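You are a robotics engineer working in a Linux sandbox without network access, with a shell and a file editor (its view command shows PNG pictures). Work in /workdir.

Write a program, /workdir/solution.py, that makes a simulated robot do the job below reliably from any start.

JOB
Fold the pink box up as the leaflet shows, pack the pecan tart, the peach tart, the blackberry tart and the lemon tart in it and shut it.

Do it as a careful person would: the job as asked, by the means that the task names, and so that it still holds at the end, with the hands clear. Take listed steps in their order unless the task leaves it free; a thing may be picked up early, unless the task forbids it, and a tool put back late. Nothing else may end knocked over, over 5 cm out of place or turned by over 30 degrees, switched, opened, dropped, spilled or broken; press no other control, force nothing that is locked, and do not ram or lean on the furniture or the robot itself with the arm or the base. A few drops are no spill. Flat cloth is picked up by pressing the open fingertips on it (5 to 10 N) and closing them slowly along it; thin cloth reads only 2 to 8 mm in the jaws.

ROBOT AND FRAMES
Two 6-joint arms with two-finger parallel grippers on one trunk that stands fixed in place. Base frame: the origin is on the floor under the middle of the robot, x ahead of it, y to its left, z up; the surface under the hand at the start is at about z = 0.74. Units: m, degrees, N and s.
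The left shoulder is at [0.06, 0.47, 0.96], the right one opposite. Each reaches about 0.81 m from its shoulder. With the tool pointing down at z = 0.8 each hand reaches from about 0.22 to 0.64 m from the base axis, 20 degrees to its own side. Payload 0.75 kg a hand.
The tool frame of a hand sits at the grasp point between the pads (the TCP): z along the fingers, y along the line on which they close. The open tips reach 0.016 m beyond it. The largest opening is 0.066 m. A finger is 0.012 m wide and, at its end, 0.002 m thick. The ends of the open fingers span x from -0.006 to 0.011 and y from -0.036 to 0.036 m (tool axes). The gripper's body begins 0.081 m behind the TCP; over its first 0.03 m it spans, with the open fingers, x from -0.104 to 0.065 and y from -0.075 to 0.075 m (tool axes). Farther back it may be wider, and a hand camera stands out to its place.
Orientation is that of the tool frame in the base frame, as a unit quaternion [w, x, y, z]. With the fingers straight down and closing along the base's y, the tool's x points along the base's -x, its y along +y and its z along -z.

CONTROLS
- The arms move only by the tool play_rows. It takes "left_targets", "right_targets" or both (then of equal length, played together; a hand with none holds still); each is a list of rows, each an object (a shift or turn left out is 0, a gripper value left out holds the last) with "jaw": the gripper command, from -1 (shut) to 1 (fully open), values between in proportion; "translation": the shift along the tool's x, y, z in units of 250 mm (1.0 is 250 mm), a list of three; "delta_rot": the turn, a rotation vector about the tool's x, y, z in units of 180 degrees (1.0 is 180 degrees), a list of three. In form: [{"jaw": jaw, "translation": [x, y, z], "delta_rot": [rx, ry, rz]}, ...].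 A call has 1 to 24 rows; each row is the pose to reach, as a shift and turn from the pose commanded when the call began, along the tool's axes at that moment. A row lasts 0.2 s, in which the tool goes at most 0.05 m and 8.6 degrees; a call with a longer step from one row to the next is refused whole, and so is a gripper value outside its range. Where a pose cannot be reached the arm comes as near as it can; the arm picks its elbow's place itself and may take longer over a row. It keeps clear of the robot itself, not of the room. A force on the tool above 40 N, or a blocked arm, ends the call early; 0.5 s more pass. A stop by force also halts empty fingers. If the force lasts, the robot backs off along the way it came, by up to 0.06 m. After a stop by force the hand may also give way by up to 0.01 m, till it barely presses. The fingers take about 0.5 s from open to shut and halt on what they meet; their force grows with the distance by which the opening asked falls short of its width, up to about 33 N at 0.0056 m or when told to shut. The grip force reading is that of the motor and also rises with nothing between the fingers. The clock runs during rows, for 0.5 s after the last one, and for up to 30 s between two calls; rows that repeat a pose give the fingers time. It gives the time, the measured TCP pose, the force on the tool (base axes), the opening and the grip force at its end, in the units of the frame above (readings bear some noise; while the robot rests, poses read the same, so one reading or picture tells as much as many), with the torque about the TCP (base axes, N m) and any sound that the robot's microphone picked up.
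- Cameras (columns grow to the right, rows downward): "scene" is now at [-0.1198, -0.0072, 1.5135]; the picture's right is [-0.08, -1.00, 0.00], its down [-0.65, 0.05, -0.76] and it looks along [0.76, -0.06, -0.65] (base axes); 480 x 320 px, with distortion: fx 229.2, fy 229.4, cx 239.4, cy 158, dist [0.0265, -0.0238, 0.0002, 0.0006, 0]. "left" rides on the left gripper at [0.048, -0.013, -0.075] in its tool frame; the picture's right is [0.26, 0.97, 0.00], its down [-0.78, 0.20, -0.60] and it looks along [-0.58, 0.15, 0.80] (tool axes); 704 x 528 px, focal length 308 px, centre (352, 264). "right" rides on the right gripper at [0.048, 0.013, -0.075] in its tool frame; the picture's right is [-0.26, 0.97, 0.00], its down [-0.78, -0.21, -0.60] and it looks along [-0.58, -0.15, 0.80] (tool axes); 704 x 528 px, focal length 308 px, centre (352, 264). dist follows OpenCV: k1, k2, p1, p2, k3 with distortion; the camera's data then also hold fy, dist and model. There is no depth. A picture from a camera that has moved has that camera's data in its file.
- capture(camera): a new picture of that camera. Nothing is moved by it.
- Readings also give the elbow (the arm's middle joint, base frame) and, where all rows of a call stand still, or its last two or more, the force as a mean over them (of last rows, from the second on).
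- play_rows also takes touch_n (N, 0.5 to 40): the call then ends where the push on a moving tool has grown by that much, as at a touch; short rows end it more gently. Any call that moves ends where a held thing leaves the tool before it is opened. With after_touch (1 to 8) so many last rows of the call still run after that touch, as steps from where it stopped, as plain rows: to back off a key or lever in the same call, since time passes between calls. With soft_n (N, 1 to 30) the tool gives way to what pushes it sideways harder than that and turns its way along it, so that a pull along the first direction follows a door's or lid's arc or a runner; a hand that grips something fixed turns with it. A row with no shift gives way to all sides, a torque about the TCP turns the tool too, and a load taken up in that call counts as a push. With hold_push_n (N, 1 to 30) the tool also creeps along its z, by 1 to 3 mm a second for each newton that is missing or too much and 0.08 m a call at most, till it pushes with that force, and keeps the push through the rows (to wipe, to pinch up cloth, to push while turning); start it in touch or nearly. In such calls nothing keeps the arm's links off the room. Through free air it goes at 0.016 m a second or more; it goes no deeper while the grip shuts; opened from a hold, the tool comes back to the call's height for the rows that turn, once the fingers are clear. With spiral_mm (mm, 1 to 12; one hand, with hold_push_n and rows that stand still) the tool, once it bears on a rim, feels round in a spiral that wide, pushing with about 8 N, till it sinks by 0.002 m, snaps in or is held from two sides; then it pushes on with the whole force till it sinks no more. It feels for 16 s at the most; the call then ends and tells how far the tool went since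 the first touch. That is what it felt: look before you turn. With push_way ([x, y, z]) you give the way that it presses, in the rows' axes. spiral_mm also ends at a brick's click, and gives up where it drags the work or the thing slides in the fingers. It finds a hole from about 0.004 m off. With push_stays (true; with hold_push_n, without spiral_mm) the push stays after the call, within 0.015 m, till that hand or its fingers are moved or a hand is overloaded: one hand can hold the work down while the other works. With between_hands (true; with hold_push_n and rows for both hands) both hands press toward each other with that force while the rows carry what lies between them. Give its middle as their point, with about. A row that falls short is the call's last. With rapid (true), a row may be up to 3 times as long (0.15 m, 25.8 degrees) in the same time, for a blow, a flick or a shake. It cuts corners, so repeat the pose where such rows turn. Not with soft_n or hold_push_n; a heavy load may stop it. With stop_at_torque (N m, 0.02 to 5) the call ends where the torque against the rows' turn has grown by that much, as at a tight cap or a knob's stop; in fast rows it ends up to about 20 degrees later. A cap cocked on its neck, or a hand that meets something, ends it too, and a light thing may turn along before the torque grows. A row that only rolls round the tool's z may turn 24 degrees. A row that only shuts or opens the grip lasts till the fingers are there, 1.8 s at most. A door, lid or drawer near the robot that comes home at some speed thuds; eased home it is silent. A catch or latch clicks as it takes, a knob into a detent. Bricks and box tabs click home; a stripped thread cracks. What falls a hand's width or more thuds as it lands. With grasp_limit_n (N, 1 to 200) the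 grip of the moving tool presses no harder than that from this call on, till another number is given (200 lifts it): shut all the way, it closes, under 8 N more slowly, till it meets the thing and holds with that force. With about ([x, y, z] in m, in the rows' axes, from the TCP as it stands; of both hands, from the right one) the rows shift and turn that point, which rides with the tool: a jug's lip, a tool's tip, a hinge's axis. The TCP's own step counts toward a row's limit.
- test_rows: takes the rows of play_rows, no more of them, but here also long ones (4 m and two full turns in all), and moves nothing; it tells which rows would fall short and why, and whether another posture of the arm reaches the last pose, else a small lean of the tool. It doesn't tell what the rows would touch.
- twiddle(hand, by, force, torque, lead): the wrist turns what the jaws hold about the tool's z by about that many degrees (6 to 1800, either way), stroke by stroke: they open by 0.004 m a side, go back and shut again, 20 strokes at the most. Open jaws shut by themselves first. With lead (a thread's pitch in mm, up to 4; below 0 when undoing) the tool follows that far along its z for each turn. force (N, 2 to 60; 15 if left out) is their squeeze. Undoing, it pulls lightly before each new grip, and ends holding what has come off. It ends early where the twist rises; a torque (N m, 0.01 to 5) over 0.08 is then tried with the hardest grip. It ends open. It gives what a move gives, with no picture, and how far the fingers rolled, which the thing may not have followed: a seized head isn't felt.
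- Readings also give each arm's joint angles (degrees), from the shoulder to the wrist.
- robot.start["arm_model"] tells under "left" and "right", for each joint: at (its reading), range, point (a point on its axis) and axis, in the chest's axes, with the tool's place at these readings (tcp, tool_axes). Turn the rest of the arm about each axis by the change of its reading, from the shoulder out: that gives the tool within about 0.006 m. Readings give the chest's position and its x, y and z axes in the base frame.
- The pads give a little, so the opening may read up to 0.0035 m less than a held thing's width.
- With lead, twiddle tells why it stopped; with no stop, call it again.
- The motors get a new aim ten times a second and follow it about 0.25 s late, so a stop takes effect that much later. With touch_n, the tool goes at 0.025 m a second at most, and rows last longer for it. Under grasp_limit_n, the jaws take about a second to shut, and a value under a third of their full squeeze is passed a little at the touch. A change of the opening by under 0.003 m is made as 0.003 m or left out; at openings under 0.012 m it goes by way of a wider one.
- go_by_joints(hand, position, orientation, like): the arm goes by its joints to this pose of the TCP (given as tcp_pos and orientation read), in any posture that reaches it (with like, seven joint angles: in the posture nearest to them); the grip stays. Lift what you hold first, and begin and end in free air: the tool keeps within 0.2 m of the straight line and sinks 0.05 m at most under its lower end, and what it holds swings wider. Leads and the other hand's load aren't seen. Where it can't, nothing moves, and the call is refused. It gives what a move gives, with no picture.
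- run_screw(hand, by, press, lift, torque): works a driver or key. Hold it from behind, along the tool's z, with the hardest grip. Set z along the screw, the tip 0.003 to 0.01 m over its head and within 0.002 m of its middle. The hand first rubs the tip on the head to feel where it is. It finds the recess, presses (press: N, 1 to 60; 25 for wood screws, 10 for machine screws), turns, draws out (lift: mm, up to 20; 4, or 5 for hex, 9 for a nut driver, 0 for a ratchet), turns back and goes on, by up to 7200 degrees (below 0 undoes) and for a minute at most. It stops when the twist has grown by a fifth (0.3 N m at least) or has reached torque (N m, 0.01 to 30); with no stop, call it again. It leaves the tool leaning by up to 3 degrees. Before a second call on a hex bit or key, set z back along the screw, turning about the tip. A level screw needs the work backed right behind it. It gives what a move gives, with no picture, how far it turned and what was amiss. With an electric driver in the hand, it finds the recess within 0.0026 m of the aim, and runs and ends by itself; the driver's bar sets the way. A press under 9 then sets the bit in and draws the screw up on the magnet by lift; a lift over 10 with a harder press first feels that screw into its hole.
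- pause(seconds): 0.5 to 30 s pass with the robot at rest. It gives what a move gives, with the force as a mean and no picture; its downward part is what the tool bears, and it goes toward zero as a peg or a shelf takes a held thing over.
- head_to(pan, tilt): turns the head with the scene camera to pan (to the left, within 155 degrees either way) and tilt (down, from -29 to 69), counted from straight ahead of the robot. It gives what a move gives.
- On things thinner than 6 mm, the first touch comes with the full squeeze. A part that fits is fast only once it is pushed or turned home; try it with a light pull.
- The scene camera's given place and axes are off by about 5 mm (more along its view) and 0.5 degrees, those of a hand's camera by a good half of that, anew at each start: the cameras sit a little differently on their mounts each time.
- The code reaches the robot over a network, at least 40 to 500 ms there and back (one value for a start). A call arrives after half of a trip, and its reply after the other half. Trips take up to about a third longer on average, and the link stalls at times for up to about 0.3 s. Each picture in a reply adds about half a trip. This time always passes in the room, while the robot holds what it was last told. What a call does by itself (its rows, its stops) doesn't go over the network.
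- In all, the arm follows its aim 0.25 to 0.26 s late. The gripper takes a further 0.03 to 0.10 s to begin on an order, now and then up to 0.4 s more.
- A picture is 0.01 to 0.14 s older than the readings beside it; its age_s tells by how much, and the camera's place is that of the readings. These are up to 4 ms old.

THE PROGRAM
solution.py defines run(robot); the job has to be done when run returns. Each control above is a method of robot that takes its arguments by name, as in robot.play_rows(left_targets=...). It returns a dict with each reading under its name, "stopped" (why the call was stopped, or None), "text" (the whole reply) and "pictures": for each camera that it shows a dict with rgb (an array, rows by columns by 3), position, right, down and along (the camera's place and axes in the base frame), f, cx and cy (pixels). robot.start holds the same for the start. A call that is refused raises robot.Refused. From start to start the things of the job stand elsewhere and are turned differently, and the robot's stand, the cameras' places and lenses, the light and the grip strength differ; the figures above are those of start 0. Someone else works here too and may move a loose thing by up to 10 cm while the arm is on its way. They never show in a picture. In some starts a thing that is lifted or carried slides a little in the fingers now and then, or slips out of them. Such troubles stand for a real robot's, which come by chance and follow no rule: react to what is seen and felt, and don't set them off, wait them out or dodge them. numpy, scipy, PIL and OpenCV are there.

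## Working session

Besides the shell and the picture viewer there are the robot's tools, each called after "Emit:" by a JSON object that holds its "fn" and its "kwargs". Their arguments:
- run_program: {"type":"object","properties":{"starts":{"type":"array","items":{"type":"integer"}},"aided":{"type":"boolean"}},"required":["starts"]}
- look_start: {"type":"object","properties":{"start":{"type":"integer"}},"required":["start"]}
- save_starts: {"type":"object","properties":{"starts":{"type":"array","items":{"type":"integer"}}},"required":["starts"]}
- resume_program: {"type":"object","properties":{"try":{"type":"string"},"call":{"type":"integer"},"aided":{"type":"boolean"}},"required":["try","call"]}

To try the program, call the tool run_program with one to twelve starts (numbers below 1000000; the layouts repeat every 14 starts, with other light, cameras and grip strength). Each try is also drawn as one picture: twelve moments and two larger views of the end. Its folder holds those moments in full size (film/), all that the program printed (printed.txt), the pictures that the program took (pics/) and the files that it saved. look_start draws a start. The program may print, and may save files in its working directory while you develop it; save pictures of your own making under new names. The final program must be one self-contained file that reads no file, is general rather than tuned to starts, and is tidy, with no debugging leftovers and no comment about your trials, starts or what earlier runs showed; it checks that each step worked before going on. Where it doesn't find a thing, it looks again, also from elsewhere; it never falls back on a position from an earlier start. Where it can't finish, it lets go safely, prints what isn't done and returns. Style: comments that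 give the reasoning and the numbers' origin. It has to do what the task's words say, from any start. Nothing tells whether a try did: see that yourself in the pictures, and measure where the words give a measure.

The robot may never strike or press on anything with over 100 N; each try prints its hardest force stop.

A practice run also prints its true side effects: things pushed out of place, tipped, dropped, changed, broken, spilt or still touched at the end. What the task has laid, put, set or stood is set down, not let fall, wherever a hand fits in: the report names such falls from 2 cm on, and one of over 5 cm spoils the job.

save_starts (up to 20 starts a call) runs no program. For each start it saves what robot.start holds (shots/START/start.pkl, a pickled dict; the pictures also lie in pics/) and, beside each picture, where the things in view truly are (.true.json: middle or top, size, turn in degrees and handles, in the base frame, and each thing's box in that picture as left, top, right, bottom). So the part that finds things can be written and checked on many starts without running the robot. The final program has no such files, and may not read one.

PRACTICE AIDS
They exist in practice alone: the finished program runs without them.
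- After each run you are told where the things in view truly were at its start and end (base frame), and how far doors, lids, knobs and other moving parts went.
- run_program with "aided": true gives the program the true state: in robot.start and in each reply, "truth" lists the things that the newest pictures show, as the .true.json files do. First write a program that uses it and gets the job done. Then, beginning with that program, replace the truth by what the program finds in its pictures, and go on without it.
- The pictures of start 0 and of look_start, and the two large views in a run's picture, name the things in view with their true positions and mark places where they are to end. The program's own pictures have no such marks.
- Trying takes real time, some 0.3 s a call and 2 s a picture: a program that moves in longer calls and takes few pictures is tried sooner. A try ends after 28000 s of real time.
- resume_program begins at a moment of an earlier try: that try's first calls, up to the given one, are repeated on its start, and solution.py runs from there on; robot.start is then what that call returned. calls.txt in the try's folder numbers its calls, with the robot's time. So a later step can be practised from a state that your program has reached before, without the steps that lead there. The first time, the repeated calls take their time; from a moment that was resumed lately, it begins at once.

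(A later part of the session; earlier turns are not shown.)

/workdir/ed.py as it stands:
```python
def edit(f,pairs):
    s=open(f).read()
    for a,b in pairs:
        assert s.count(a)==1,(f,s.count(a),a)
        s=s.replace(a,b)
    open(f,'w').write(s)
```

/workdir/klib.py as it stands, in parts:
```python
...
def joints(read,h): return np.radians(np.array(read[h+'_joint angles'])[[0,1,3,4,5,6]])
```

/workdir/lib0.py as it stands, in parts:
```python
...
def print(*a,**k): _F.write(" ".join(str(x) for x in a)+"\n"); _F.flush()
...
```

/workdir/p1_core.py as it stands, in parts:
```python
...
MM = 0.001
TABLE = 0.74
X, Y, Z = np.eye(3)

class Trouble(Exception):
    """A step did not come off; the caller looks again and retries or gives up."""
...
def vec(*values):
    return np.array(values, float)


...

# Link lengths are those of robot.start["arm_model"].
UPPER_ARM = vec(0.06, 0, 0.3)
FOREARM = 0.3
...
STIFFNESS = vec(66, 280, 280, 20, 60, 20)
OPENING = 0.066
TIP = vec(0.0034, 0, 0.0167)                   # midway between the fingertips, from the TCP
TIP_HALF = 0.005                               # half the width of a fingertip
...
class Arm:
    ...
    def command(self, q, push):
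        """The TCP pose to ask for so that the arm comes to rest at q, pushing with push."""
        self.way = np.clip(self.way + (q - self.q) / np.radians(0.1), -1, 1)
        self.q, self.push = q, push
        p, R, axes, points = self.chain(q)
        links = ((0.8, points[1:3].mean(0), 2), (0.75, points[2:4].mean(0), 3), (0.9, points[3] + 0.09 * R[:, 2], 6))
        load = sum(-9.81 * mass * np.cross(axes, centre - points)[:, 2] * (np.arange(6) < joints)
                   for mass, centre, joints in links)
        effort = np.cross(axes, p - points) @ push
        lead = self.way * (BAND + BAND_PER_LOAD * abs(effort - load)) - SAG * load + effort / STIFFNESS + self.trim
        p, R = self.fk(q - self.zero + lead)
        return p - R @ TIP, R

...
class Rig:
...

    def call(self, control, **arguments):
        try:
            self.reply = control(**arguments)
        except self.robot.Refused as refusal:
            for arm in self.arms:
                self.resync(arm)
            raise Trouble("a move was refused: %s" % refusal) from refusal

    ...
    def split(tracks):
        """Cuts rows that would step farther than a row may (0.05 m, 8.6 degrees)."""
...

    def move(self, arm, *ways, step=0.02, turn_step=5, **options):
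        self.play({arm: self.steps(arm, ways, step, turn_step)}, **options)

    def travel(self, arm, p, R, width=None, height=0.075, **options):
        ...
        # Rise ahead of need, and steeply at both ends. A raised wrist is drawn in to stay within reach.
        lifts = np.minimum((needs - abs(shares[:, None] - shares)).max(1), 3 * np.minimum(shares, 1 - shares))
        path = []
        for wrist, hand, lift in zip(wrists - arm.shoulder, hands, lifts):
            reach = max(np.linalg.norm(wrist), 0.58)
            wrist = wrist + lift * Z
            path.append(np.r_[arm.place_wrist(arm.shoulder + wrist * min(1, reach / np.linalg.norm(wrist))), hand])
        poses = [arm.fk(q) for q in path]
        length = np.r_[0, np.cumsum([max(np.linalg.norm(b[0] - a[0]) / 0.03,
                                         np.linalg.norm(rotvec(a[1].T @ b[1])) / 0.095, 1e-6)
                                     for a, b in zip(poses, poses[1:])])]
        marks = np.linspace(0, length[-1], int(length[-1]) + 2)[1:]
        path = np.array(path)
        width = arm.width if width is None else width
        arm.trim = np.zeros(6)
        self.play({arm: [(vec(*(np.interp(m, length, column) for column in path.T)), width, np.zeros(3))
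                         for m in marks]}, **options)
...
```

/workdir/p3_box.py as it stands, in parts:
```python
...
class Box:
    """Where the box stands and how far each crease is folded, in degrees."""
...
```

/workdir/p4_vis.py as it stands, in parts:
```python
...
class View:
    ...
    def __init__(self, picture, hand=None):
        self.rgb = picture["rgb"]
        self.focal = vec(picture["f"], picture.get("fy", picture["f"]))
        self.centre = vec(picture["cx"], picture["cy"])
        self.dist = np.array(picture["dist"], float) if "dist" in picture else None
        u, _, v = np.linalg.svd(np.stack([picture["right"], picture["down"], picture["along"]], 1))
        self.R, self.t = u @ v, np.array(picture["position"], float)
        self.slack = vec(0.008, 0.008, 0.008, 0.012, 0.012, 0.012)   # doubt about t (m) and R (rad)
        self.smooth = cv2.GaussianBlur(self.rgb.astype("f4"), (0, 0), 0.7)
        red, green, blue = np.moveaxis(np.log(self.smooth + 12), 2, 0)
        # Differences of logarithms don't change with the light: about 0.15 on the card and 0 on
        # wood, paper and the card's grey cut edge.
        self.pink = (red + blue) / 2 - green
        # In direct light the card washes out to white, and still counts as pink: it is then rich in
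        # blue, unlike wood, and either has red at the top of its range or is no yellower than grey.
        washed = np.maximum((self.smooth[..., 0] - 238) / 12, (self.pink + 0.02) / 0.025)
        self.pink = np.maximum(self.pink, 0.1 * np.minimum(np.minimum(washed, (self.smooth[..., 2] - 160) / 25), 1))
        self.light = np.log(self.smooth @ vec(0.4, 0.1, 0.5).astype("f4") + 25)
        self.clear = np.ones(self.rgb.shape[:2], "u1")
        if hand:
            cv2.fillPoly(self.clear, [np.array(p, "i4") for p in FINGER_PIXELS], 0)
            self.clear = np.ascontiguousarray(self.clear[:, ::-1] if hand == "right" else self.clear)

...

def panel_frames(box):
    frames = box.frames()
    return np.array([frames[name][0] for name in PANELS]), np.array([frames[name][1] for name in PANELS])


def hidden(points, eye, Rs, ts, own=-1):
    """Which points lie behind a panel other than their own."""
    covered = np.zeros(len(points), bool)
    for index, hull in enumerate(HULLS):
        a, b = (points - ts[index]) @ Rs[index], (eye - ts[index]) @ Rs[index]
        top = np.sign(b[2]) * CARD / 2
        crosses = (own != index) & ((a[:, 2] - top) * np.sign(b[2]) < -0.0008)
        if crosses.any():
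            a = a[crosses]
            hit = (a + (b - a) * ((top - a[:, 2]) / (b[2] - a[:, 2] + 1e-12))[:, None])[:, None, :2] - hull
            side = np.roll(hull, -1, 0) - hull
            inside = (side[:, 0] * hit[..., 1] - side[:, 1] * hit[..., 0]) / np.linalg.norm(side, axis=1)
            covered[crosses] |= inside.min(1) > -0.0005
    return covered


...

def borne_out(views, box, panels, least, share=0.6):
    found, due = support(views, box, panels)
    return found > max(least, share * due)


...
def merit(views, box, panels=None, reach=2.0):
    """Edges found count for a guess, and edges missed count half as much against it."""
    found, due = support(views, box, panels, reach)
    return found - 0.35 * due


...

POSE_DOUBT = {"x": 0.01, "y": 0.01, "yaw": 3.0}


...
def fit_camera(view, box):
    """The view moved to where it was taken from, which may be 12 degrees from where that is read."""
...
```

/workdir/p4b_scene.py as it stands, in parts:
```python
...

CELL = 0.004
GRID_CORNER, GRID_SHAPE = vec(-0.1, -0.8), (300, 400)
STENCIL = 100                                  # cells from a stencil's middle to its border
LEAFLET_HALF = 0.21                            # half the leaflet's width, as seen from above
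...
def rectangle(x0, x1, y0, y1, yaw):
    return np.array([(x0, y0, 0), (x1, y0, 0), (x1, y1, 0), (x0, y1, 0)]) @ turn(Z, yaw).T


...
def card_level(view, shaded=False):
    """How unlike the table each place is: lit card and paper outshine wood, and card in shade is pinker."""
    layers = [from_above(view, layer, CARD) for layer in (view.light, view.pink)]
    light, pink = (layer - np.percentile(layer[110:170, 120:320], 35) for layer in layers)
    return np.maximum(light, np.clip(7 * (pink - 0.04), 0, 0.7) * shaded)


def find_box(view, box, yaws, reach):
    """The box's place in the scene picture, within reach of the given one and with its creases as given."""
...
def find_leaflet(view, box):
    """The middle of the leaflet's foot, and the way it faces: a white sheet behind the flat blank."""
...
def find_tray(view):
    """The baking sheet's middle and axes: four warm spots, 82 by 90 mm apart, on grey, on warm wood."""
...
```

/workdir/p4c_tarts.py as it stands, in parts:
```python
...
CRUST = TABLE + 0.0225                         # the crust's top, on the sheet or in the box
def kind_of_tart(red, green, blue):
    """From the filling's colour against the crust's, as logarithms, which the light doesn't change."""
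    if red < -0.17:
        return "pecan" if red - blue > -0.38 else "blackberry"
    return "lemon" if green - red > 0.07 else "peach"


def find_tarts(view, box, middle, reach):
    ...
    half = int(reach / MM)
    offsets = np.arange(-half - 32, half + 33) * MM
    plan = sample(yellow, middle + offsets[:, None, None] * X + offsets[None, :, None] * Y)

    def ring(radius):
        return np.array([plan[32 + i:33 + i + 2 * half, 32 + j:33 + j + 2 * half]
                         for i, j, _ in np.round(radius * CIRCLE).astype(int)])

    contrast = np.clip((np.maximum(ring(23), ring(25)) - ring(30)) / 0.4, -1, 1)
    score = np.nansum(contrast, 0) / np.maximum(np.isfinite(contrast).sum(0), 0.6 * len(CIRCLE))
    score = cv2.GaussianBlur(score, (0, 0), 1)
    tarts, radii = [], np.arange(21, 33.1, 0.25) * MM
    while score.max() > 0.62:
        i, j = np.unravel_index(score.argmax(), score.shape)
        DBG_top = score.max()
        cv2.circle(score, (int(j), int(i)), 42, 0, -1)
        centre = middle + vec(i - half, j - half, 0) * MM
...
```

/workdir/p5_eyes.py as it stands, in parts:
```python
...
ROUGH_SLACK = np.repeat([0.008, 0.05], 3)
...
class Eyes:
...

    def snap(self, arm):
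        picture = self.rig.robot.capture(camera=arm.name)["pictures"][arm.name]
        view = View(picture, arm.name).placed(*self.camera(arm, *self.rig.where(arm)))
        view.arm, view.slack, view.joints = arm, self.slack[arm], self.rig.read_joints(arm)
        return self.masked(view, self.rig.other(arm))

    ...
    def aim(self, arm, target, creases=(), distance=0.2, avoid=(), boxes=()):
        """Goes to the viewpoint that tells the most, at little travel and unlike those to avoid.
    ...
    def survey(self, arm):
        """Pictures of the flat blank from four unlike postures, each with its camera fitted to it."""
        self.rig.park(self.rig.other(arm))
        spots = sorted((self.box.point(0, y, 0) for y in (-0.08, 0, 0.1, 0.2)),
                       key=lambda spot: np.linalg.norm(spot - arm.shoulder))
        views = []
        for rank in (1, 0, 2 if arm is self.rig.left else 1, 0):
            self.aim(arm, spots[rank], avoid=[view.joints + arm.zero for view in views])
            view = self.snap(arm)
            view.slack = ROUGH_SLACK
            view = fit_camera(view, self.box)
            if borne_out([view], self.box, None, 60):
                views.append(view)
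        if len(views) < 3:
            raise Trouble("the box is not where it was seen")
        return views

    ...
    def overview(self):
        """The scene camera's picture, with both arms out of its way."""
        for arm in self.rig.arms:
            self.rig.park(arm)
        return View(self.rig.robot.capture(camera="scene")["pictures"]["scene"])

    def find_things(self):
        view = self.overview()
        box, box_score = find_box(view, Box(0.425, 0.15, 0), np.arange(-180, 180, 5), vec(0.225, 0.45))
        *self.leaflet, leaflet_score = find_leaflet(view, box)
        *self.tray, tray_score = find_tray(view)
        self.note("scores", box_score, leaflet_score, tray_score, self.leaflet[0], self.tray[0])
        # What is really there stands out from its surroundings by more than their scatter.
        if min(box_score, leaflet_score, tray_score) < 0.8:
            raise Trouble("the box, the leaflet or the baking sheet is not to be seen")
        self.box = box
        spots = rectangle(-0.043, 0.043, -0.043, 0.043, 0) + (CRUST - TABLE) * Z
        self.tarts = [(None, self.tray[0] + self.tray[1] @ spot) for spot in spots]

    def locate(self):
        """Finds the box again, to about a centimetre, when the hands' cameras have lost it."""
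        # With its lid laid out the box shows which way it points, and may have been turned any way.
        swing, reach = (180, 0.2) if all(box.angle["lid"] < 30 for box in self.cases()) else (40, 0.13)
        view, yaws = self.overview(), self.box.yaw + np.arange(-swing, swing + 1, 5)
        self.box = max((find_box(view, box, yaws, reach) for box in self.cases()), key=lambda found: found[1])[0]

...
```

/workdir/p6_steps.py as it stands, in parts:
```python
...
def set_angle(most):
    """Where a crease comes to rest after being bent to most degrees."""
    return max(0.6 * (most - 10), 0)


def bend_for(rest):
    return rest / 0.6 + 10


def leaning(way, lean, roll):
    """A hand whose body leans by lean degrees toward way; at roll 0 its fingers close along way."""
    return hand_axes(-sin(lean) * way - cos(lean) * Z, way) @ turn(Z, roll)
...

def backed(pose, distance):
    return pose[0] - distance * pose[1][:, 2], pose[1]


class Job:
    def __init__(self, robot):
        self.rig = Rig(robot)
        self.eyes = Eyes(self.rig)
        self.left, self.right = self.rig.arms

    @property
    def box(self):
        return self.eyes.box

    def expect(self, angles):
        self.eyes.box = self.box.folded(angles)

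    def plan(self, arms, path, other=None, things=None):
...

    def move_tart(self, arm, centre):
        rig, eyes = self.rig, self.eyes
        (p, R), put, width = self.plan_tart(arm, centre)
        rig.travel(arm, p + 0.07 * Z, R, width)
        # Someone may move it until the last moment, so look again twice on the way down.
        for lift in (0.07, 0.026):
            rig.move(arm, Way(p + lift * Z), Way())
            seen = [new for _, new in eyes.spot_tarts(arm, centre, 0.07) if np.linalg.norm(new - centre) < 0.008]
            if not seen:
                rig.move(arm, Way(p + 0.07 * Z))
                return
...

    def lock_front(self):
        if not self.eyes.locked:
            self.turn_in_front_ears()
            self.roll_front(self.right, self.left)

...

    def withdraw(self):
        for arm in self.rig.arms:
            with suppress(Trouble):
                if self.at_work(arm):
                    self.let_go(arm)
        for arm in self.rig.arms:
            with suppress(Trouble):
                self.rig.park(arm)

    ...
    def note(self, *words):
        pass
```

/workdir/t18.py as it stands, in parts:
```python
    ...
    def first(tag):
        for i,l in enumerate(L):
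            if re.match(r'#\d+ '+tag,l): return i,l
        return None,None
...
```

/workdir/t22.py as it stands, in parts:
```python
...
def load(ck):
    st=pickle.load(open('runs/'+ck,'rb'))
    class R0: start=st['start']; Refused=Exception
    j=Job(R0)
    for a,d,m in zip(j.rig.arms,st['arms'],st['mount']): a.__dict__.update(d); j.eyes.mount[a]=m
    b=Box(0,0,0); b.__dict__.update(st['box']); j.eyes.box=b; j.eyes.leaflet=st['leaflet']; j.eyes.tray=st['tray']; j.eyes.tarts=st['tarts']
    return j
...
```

View /workdir/dbg/a.png

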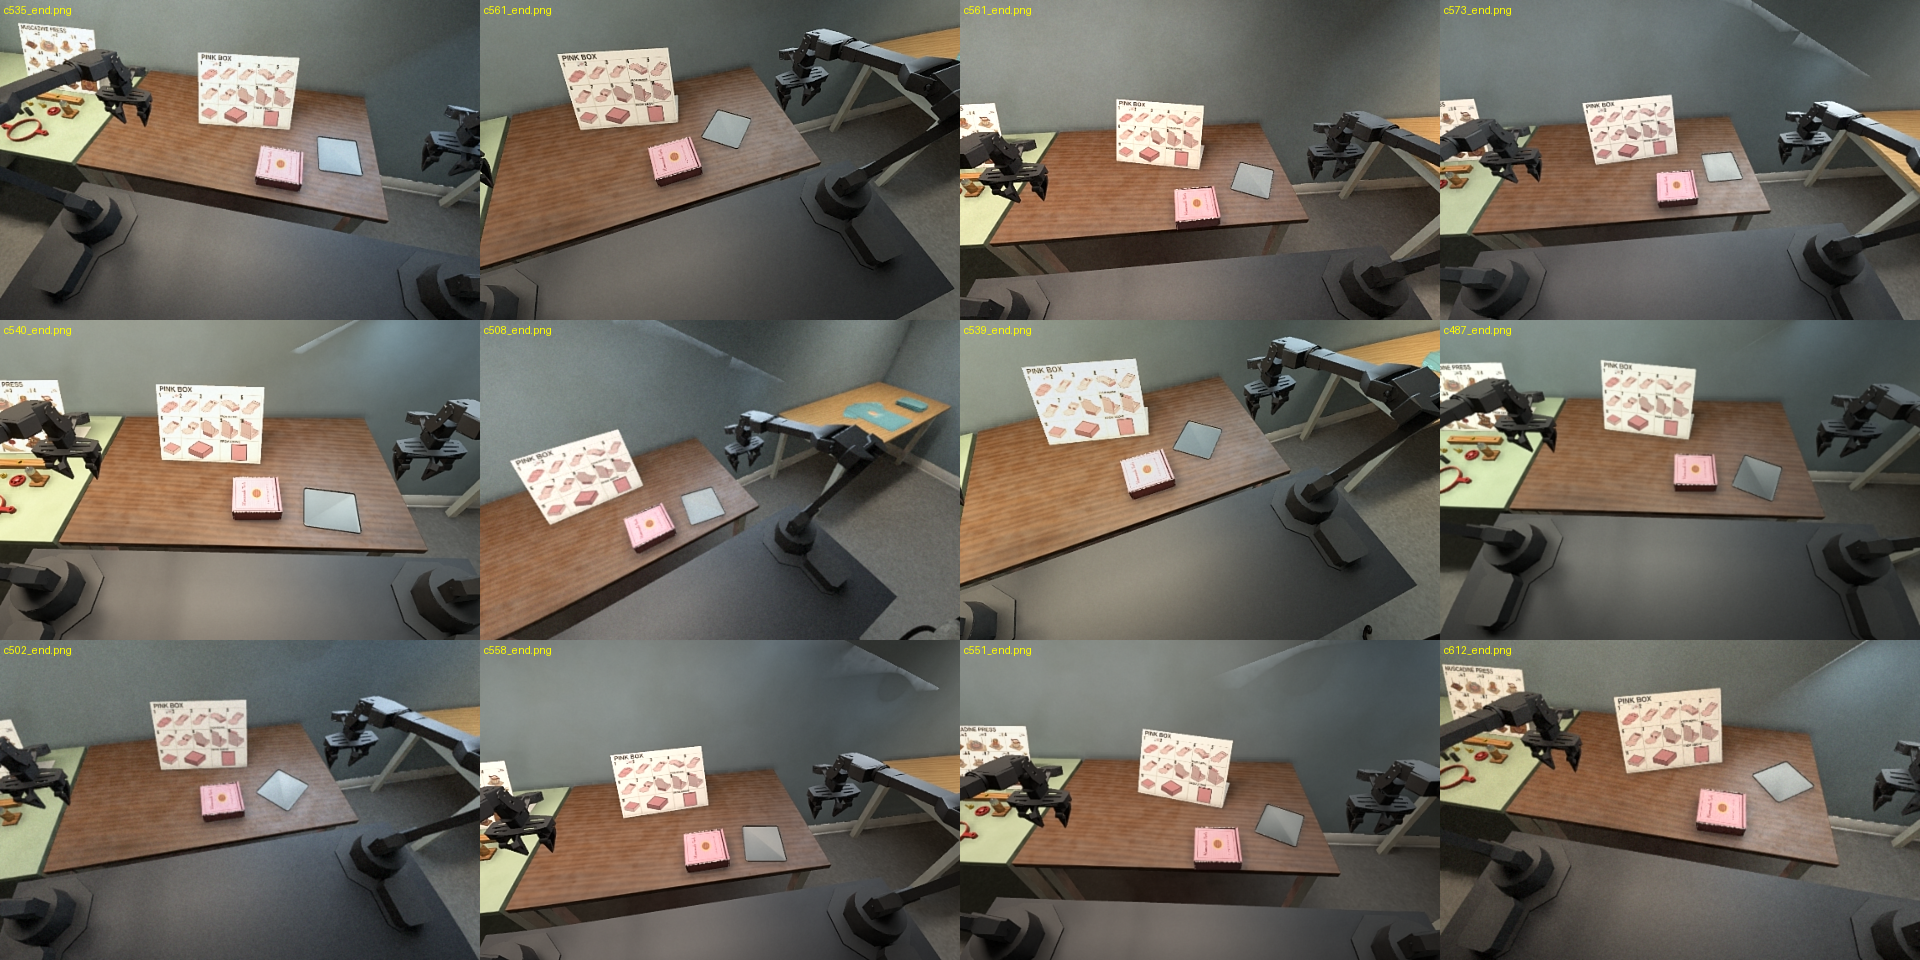

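```bash
cd /workdir; grep -B7 -A8 TROUBLE runs/098_start59/log.txt | cut -c1-190; cat fin.py p0_head.py p7_run.py; python3 fin.py; wc solution.py; grep -c "FAILED" runs/098_*/log.txt | tr '\n' ' '
```

```text
LOOK20  (447.6 211.8 25.6) S+=83 sup 242/252 sd 0.3 | true (451.0 214.0 26.0) S+=82
LOOK21  (447.7 211.5 25.8) S+=82 sup 88/92 sd 0.6 | true (451.0 214.0 26.0) S+=82
#119 most 163 inset 48 limit 40 L e[1.  2.  1.1] F[ 5  2 21] w19.9 (447.0 214.0 25.0) S+=154 S-=46 FE+=-57 BE+=-57
LOOK22 FAILED (443.1 211.0 25.1) S+=92 sup 174/254 sd 0.3 | true (445.0 213.0 25.0) S+=89
LOOK23 FAILED (442.4 209.3 25.0) S+=92 sup 174/268 sd 0.3 | true (445.0 213.0 25.0) S+=89
LOOK24 FAILED (443.0 210.7 25.1) S+=92 sup 287/361 sd 0.3 | true (445.0 213.0 25.0) S+=89
LOOK25 FAILED (442.3 210.6 25.1) S+=92 sup 244/321 sd 0.3 | true (445.0 213.0 25.0) S+=89
TROUBLE #130 : the box is not as it should be @ raise_sides stand_up look
#131 state  (445.0 213.0 25.0) S+=89 S-=46 FE+=-26 BE+=-26
LOOK26  (441.6 212.4 25.4)  sup 115/123 sd  | true (445.0 213.0 25.0) 
LOOK27 FAILED (442.4 209.8 25.2) S+=92 S-=45 FE+=-25 BE+=-26 BE-=2 sup 247/289 sd 0.3 0.5 0.7 0.6 0.7 0.8 | true (445.0 213.0 25.0) S+=89 S-=46 FE+=-26 BE+=-26
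LOOK28  (442.5 212.6 25.1) S+=92 S-=44 FE+=-26 BE+=-26 sup 247/281 sd 0.5 0.5 1.0 0.6 0.7 0.5 | true (445.0 213.0 25.0) S+=89 S-=46 FE+=-26 BE+=-26
LOOK29  (442.2 210.9 25.3) S-=45 sup 105/121 sd 1.0 | true (445.0 213.0 25.0) S-=46
LOOK30  (441.9 211.6 25.3) S-=45 sup 108/121 sd 0.9 | true (445.0 213.0 25.0) S-=46
#147 most 142 inset 25 limit 32 L e[-0.9  0.9  0.5] F[-8 -2 22] w18.1 (446.0 213.0 25.0) S+=89 S-=133 FE+=-26 BE+=-26
LOOK31  (443.8 211.8 25.2) S-=73 sup 202/236 sd 0.4 | true (447.0 214.0 25.0) S-=73
# builds the final solution.py: the parts without their development lines
import re,ast
s=''.join(open(f).read() for f in 'p0_head.py p1_core.py p3_box.py p4_vis.py p4b_scene.py p4c_tarts.py p5_eyes.py p6_steps.py p7_run.py'.split())
s=re.sub(r'\n    def note\(self, \*words\):\n        pass\n','',s)
s=''.join(l for l in s.splitlines(True) if 'self.note(' not in l and 'DBG' not in l)
open('solution.py','w').write(s)
t=ast.parse(s); compile(s,'solution.py','exec')
L=s.splitlines()
print(len(L),'lines; long:',[i+1 for i,l in enumerate(L) if len(l)>120],'trailing:',[i+1 for i,l in enumerate(L) if l!=l.rstrip()])
used={n.id for n in ast.walk(t) if isinstance(n,ast.Name) and isinstance(n.ctx,ast.Load)}|{n.attr for n in ast.walk(t) if isinstance(n,ast.Attribute) and isinstance(n.ctx,ast.Load)}
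defs={n.name for n in ast.walk(t) if isinstance(n,(ast.FunctionDef,ast.ClassDef))}|{n.attr for n in ast.walk(t) if isinstance(n,ast.Attribute) and isinstance(n.ctx,ast.Store)}
defs|={n.id for st in t.body if isinstance(st,ast.Assign) for n in ast.walk(st) if isinstance(n,ast.Name) and isinstance(n.ctx,ast.Store)}
print('unused:',defs-used-{'__init__','run'})
for f in ast.walk(t):
    if isinstance(f,ast.FunctionDef):
        ld={n.id for n in ast.walk(f) if isinstance(n,ast.Name) and isinstance(n.ctx,ast.Load)}
        st={n.id for n in ast.walk(f) if isinstance(n,ast.Name) and isinstance(n.ctx,ast.Store)}|{a.arg for a in f.args.args}
        if st-ld-{'_','self'}: print('  unused local in',f.name,st-ld-{'_','self'})
"""Folds the pink box in the leaflet's order, packs the four tarts in it and shuts it.

The scene camera finds the flat blank, the leaflet and the baking sheet. The blank's known outline
then serves to calibrate both arms, and from there on the hands' cameras measure the box's place and
its creases before and after each fold. Creases spring back, so each is bent past its goal until it
rests there. A step that fails is taken again from what the cameras then show.

Lengths are in m unless marked, angles in degrees (joints: rad), forces in N.
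"""


def run(robot):
    job = Job(robot)
    steps = job.steps()
    for index, (_, step) in enumerate(steps):
        try:
            job.attempt(step)
        except Trouble as trouble:
            print("Not done: %s. Reason: %s." % ("; ".join(what for what, _ in steps[index:]), trouble))
            break
    else:
        print("The box is folded, packed and shut.")
    job.withdraw()
2151 lines; long: [] trailing: []
unused: {'_'}
  2151  14264 109853 solution.py
runs/098_start45/log.txt:7 runs/098_start53/log.txt:10 runs/098_start54/log.txt:4 runs/098_start59/log.txt:12 runs/098_start63/log.txt:6 runs/098_start65/log.txt:7 runs/098_start67/log.txt:7 runs/098_start70/log.txt:4 runs/098_start75/log.txt:7 runs/098_start79/log.txt:5 runs/098_start82/log.txt:6 runs/098_start85/log.txt:8 
```

```bash
cd /workdir; python3 - <<'E'
from ed import edit
edit('p1_core.py',[
('TABLE = 0.74\n','TABLE = 0.74                                   # the height of the work surface, as given\n'),
('''UPPER_ARM = vec''','''UPPER_ARM = vec'''),
('# Link lengths are those of robot.start["arm_model"].','# Link lengths and joint ranges are those of robot.start["arm_model"].'),
('OPENING = 0.066\n','OPENING = 0.066                                # the jaws\' largest opening\n'),
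('''        links = ((0.8, points''','''        # Upper arm, forearm and hand: mass in kg (fitted to the sag), its middle, and the joints that bear it.
        links = ((0.8, points'''),
('''    def call(self, control, **arguments):
''','''    def call(self, control, **arguments):
        """Uses a control and keeps its readings."""
'''),
('''    def move(self, arm, *ways, step=0.02, turn_step=5, **options):
''','''    def move(self, arm, *ways, step=0.02, turn_step=5, **options):
        """Along straight lines, by step and turn_step in each row of 0.2 s; an empty Way waits for a row."""
'''),
('''        length = np.r_[0, np.cumsum(''','''        # A row goes 30 mm or 5.4 degrees, about two thirds of what it may.
        length = np.r_[0, np.cumsum('''),
])
edit('p4_vis.py',[
('''        self.slack = vec(0.008, 0.008, 0.008, 0.012, 0.012, 0.012)   # doubt about t (m) and R (rad)
''','''        self.slack = np.repeat([0.008, 0.012], 3)      # doubt about t (m) and R (rad): 1.5 times the given one
'''),
('''def borne_out(views, box, panels, least, share=0.6):
''','''def borne_out(views, box, panels, least, share=0.6):
    """A right guess finds about nine in ten of its edge points, and one that is 10 mm off three at most."""
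'''),
('''def hidden(points''','''def hidden(points'''),
('''def panel_frames(box):
''','''def panel_frames(box):
    """The panels' turns and shifts as two arrays."""
'''),
('''"""Edges found count for a guess, and edges missed count half as much against it."""''','''"""Edges found count for a guess (0.65 each), and edges missed count against it (0.35)."""'''),
('''POSE_DOUBT = {"x": 0.01, "y": 0.01, "yaw": 3.0}
''','''POSE_DOUBT = {"x": 0.01, "y": 0.01, "yaw": 3.0}        # about as far as one fold shifts the box
'''),
])
edit('p4b_scene.py',[
('''CELL = 0.004
GRID_CORNER, GRID_SHAPE = vec(-0.1, -0.8), (300, 400)
''','''CELL = 0.004                                   # about one pixel of the scene camera on the table
GRID_CORNER, GRID_SHAPE = vec(-0.1, -0.8), (300, 400)      # a grid that covers all that the arms reach
'''),
('''    light, pink = (layer - np.percentile''','''    # Most of the strip from x = 0.34 to 0.58 in front of the robot is bare table.
    light, pink = (layer - np.percentile'''),
])
edit('p4c_tarts.py',[
('''    """From the filling's colour against the crust's, as logarithms, which the light doesn't change."""
''','''    """From the filling's colour against the crust's, as logarithms, which the light doesn't change.

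    Pecans and blackberries are darker than the crust, and the berries bluer; lemon is greener than peach.
    """
'''),
('''    contrast = np.clip((np.maximum(ring(23)''','''    # The crust lies from 22 to 27 mm out. A tart scores 0.75 to 1, and other things under 0.5.
    contrast = np.clip((np.maximum(ring(23)'''),
])
s=open('p5_eyes.py').read()
a=s.index('    def find_things(self):'); b=s.index('    def locate(self):')
s=s[:a]+'''    def find_things(self):
        """Finds the blank anywhere in reach, the leaflet and the baking sheet, turning the head if need be."""
        for pan in (None, 0, 20, -20):
            if pan is not None:
                self.rig.call(self.rig.robot.head_to, pan=pan, tilt=48)    # at the table, 0.55 m ahead
            view = self.overview()
            box, box_score = find_box(view, Box(0.425, 0.15, 0), np.arange(-180, 180, 5), vec(0.225, 0.45))
            *self.leaflet, leaflet_score = find_leaflet(view, box)
            *self.tray, tray_score = find_tray(view)
            self.note("scores", box_score, leaflet_score, tray_score, self.leaflet[0], self.tray[0])
            # What is really there stands out from its surroundings by about their scatter or more.
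            if min(box_score, leaflet_score, tray_score) > 0.8:
                spots = rectangle(-0.043, 0.043, -0.043, 0.043, 0) + (CRUST - TABLE) * Z
                self.box, self.tarts = box, [(None, self.tray[0] + self.tray[1] @ spot) for spot in spots]
                return
        raise Trouble("the box, the leaflet or the baking sheet is not to be seen")

'''+s[b:]
open('p5_eyes.py','w').write(s)
edit('p5_eyes.py',[
('''        views = []
        for rank in (1, 0, 2 if arm is self.rig.left else 1, 0):
            self.aim(arm, spots[rank], avoid=[view.joints + arm.zero for view in views])
            view = self.snap(arm)
            view.slack = ROUGH_SLACK
            view = fit_camera(view, self.box)
            if borne_out([view], self.box, None, 60):
                views.append(view)
        if len(views) < 3:
''','''        views, tried = [], []
        for rank in (1, 0, 2 if arm is self.rig.left else 1, 0, 1, 0):
            self.aim(arm, spots[rank], avoid=tried)
            tried.append(arm.q)
            view = self.snap(arm)
            view.slack = ROUGH_SLACK
            view = fit_camera(view, self.box)
            if borne_out([view], self.box, None, 60):
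                views.append(view)
            if len(views) == 4:
                break
        if len(views) < 3:
'''),
('''    def snap(self, arm):
''','''    def snap(self, arm):
        """A picture from a hand's camera, placed by the calibrated joints."""
'''),
])
edit('p6_steps.py',[
('''    """Where a crease comes to rest after being bent to most degrees."""
    return max(0.6 * (most - 10), 0)


def bend_for(rest):
''','''    """Where a crease comes to rest after being bent to most degrees.

    Measured on this card: the first 10 degrees spring back wholly, and 0.4 of all beyond them.
    """
    return max(0.6 * (most - 10), 0)


def bend_for(rest):
    """How far to bend a crease so that it comes to rest at this angle."""
'''),
('''def backed(pose, distance):
''','''def backed(pose, distance):
    """The pose drawn back along its fingers."""
'''),
('''class Job:
''','''class Job:
    """The steps of the job, and the strokes that they are made of."""

'''),
('''    def expect(self, angles):
''','''    def expect(self, angles):
        """Notes how a stroke should have left these creases, till they are measured."""
'''),
('''    def move_tart(self, arm, centre):
''','''    def move_tart(self, arm, centre):
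        """Takes a tart by its cup and sets it down in the box; leaves it if it is no longer at centre."""
'''),
('''            except Trouble as trouble:
                lost = not''','''            except (Trouble, ValueError) as trouble:       # the latter: a fit with too little to go on
                lost = not'''),
('''    def withdraw(self):
''','''    def withdraw(self):
        """Lets go of whatever is held, and parks both hands."""
'''),
('''    def lock_front(self):
''','''    def lock_front(self):
        """An ear that was knocked back by a failed stroke is turned in again first."""
'''),
])
edit('p7_run.py',[('except Trouble as trouble:','except (Trouble, ValueError) as trouble:')])
E
grep -h "^TARTS" runs/09[578]*/log.txt | python3 -c "
import sys,re,numpy as np
a=[];n=[]
for l in sys.stdin:
    a+=[float(x) for x in re.findall(r'\] (\d\.\d\d) r',l)]; n.append(float(l.split('next')[1]))
print(len(a),np.percentile(a,[0,1,5,50,100]),np.percentile(n,[50,90,99,100]))"; grep -h scores runs/09[578]*/log.txt | awk '{print $2,$3,$4}' | python3 -c "
import sys,numpy as np
a=np.loadtxt(sys.stdin); print(a.min(0),np.median(a,0))"
python3 - <<'E'
import pickle,glob
for f in sorted(glob.glob('/workdir/shots/*/start.pkl'))[:14]:
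    d=pickle.load(open(f,'rb')); print([v for k,v in d.items() if 'head' in k], end=' ')
E
```

```text
820 [0.63 0.67 0.97 1.   1.  ] [0.3    0.43   0.5613 0.62  ]
[2.3135128  1.1136414  0.87013626] [3.8324268 1.7896534 1.0570915]
[[-4.7, 40.4]] [[12.0, 41.0]] [[-15.5, 58.0]] [[-7.7, 47.0]] [[-3.8, 36.2]] [[-4.2, 46.6]] [[-8.1, 58.2]] [[11.9, 50.5]] [[5.4, 49.2]] [[-7.6, 58.2]] [[-23.3, 50.3]] [[-15.5, 51.9]] [[4.0, 61.6]] [[-10.1, 45.8]] 
```

```bash
cd /workdir && ls && wc -l p*.py && cat fin.py && grep -n "0\.75 to 1\|under 0\.5" p*.py
```

```text
L.py
__pycache__
cal.pkl
dbg
dbgv.py
dev1.py
dev2.py
dry.py
e1.py
e2.py
e3.py
e4.py
e5.py
ed.py
fin.py
kin0.py
klib.py
lg.sh
lib0.py
mk.sh
mont.py
off.py
ol.py
old
p0_head.py
p1_core.py
p3_box.py
p4_vis.py
p4b_scene.py
p4c_tarts.py
p5_eyes.py
p6_steps.py
p7_run.py
pics
pl.py
rect.py
runs
sc.py
shots
sm.sh
solution.py
start0
t1.py
t10.py
t11.py
t12.py
t13.py
t14.py
t15.py
t16.py
t17.py
t18.py
t19.py
t2.py
t20.py
t21.py
t22.py
t23.py
t24.py
t25.py
t26.py
t27.py
t28.py
t29.py
t3.py
t30.py
t31.py
t32.py
t33.py
t4.py
t5.py
t6.py
t7.py
t8.py
t9.py
t9b.py
vis0.py
     9 p0_head.py
   439 p1_core.py
   106 p3_box.py
   341 p4_vis.py
   113 p4b_scene.py
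    65 p4c_tarts.py
   284 p5_eyes.py
   847 p6_steps.py
    14 p7_run.py
    18 pl.py
  2236 total
# builds the final solution.py: the parts without their development lines
import re,ast
s=''.join(open(f).read() for f in 'p0_head.py p1_core.py p3_box.py p4_vis.py p4b_scene.py p4c_tarts.py p5_eyes.py p6_steps.py p7_run.py'.split())
s=re.sub(r'\n    def note\(self, \*words\):\n        pass\n','',s)
s=''.join(l for l in s.splitlines(True) if 'self.note(' not in l and 'DBG' not in l)
open('solution.py','w').write(s)
t=ast.parse(s); compile(s,'solution.py','exec')
L=s.splitlines()
print(len(L),'lines; long:',[i+1 for i,l in enumerate(L) if len(l)>120],'trailing:',[i+1 for i,l in enumerate(L) if l!=l.rstrip()])
used={n.id for n in ast.walk(t) if isinstance(n,ast.Name) and isinstance(n.ctx,ast.Load)}|{n.attr for n in ast.walk(t) if isinstance(n,ast.Attribute) and isinstance(n.ctx,ast.Load)}
defs={n.name for n in ast.walk(t) if isinstance(n,(ast.FunctionDef,ast.ClassDef))}|{n.attr for n in ast.walk(t) if isinstance(n,ast.Attribute) and isinstance(n.ctx,ast.Store)}
defs|={n.id for st in t.body if isinstance(st,ast.Assign) for n in ast.walk(st) if isinstance(n,ast.Name) and isinstance(n.ctx,ast.Store)}
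print('unused:',defs-used-{'__init__','run'})
for f in ast.walk(t):
    if isinstance(f,ast.FunctionDef):
        ld={n.id for n in ast.walk(f) if isinstance(n,ast.Name) and isinstance(n.ctx,ast.Load)}
        st={n.id for n in ast.walk(f) if isinstance(n,ast.Name) and isinstance(n.ctx,ast.Store)}|{a.arg for a in f.args.args}
        if st-ld-{'_','self'}: print('  unused local in',f.name,st-ld-{'_','self'})
p4c_tarts.py:38:    # The crust lies from 22 to 27 mm out. A tart scores 0.75 to 1, and other things under 0.5.
```

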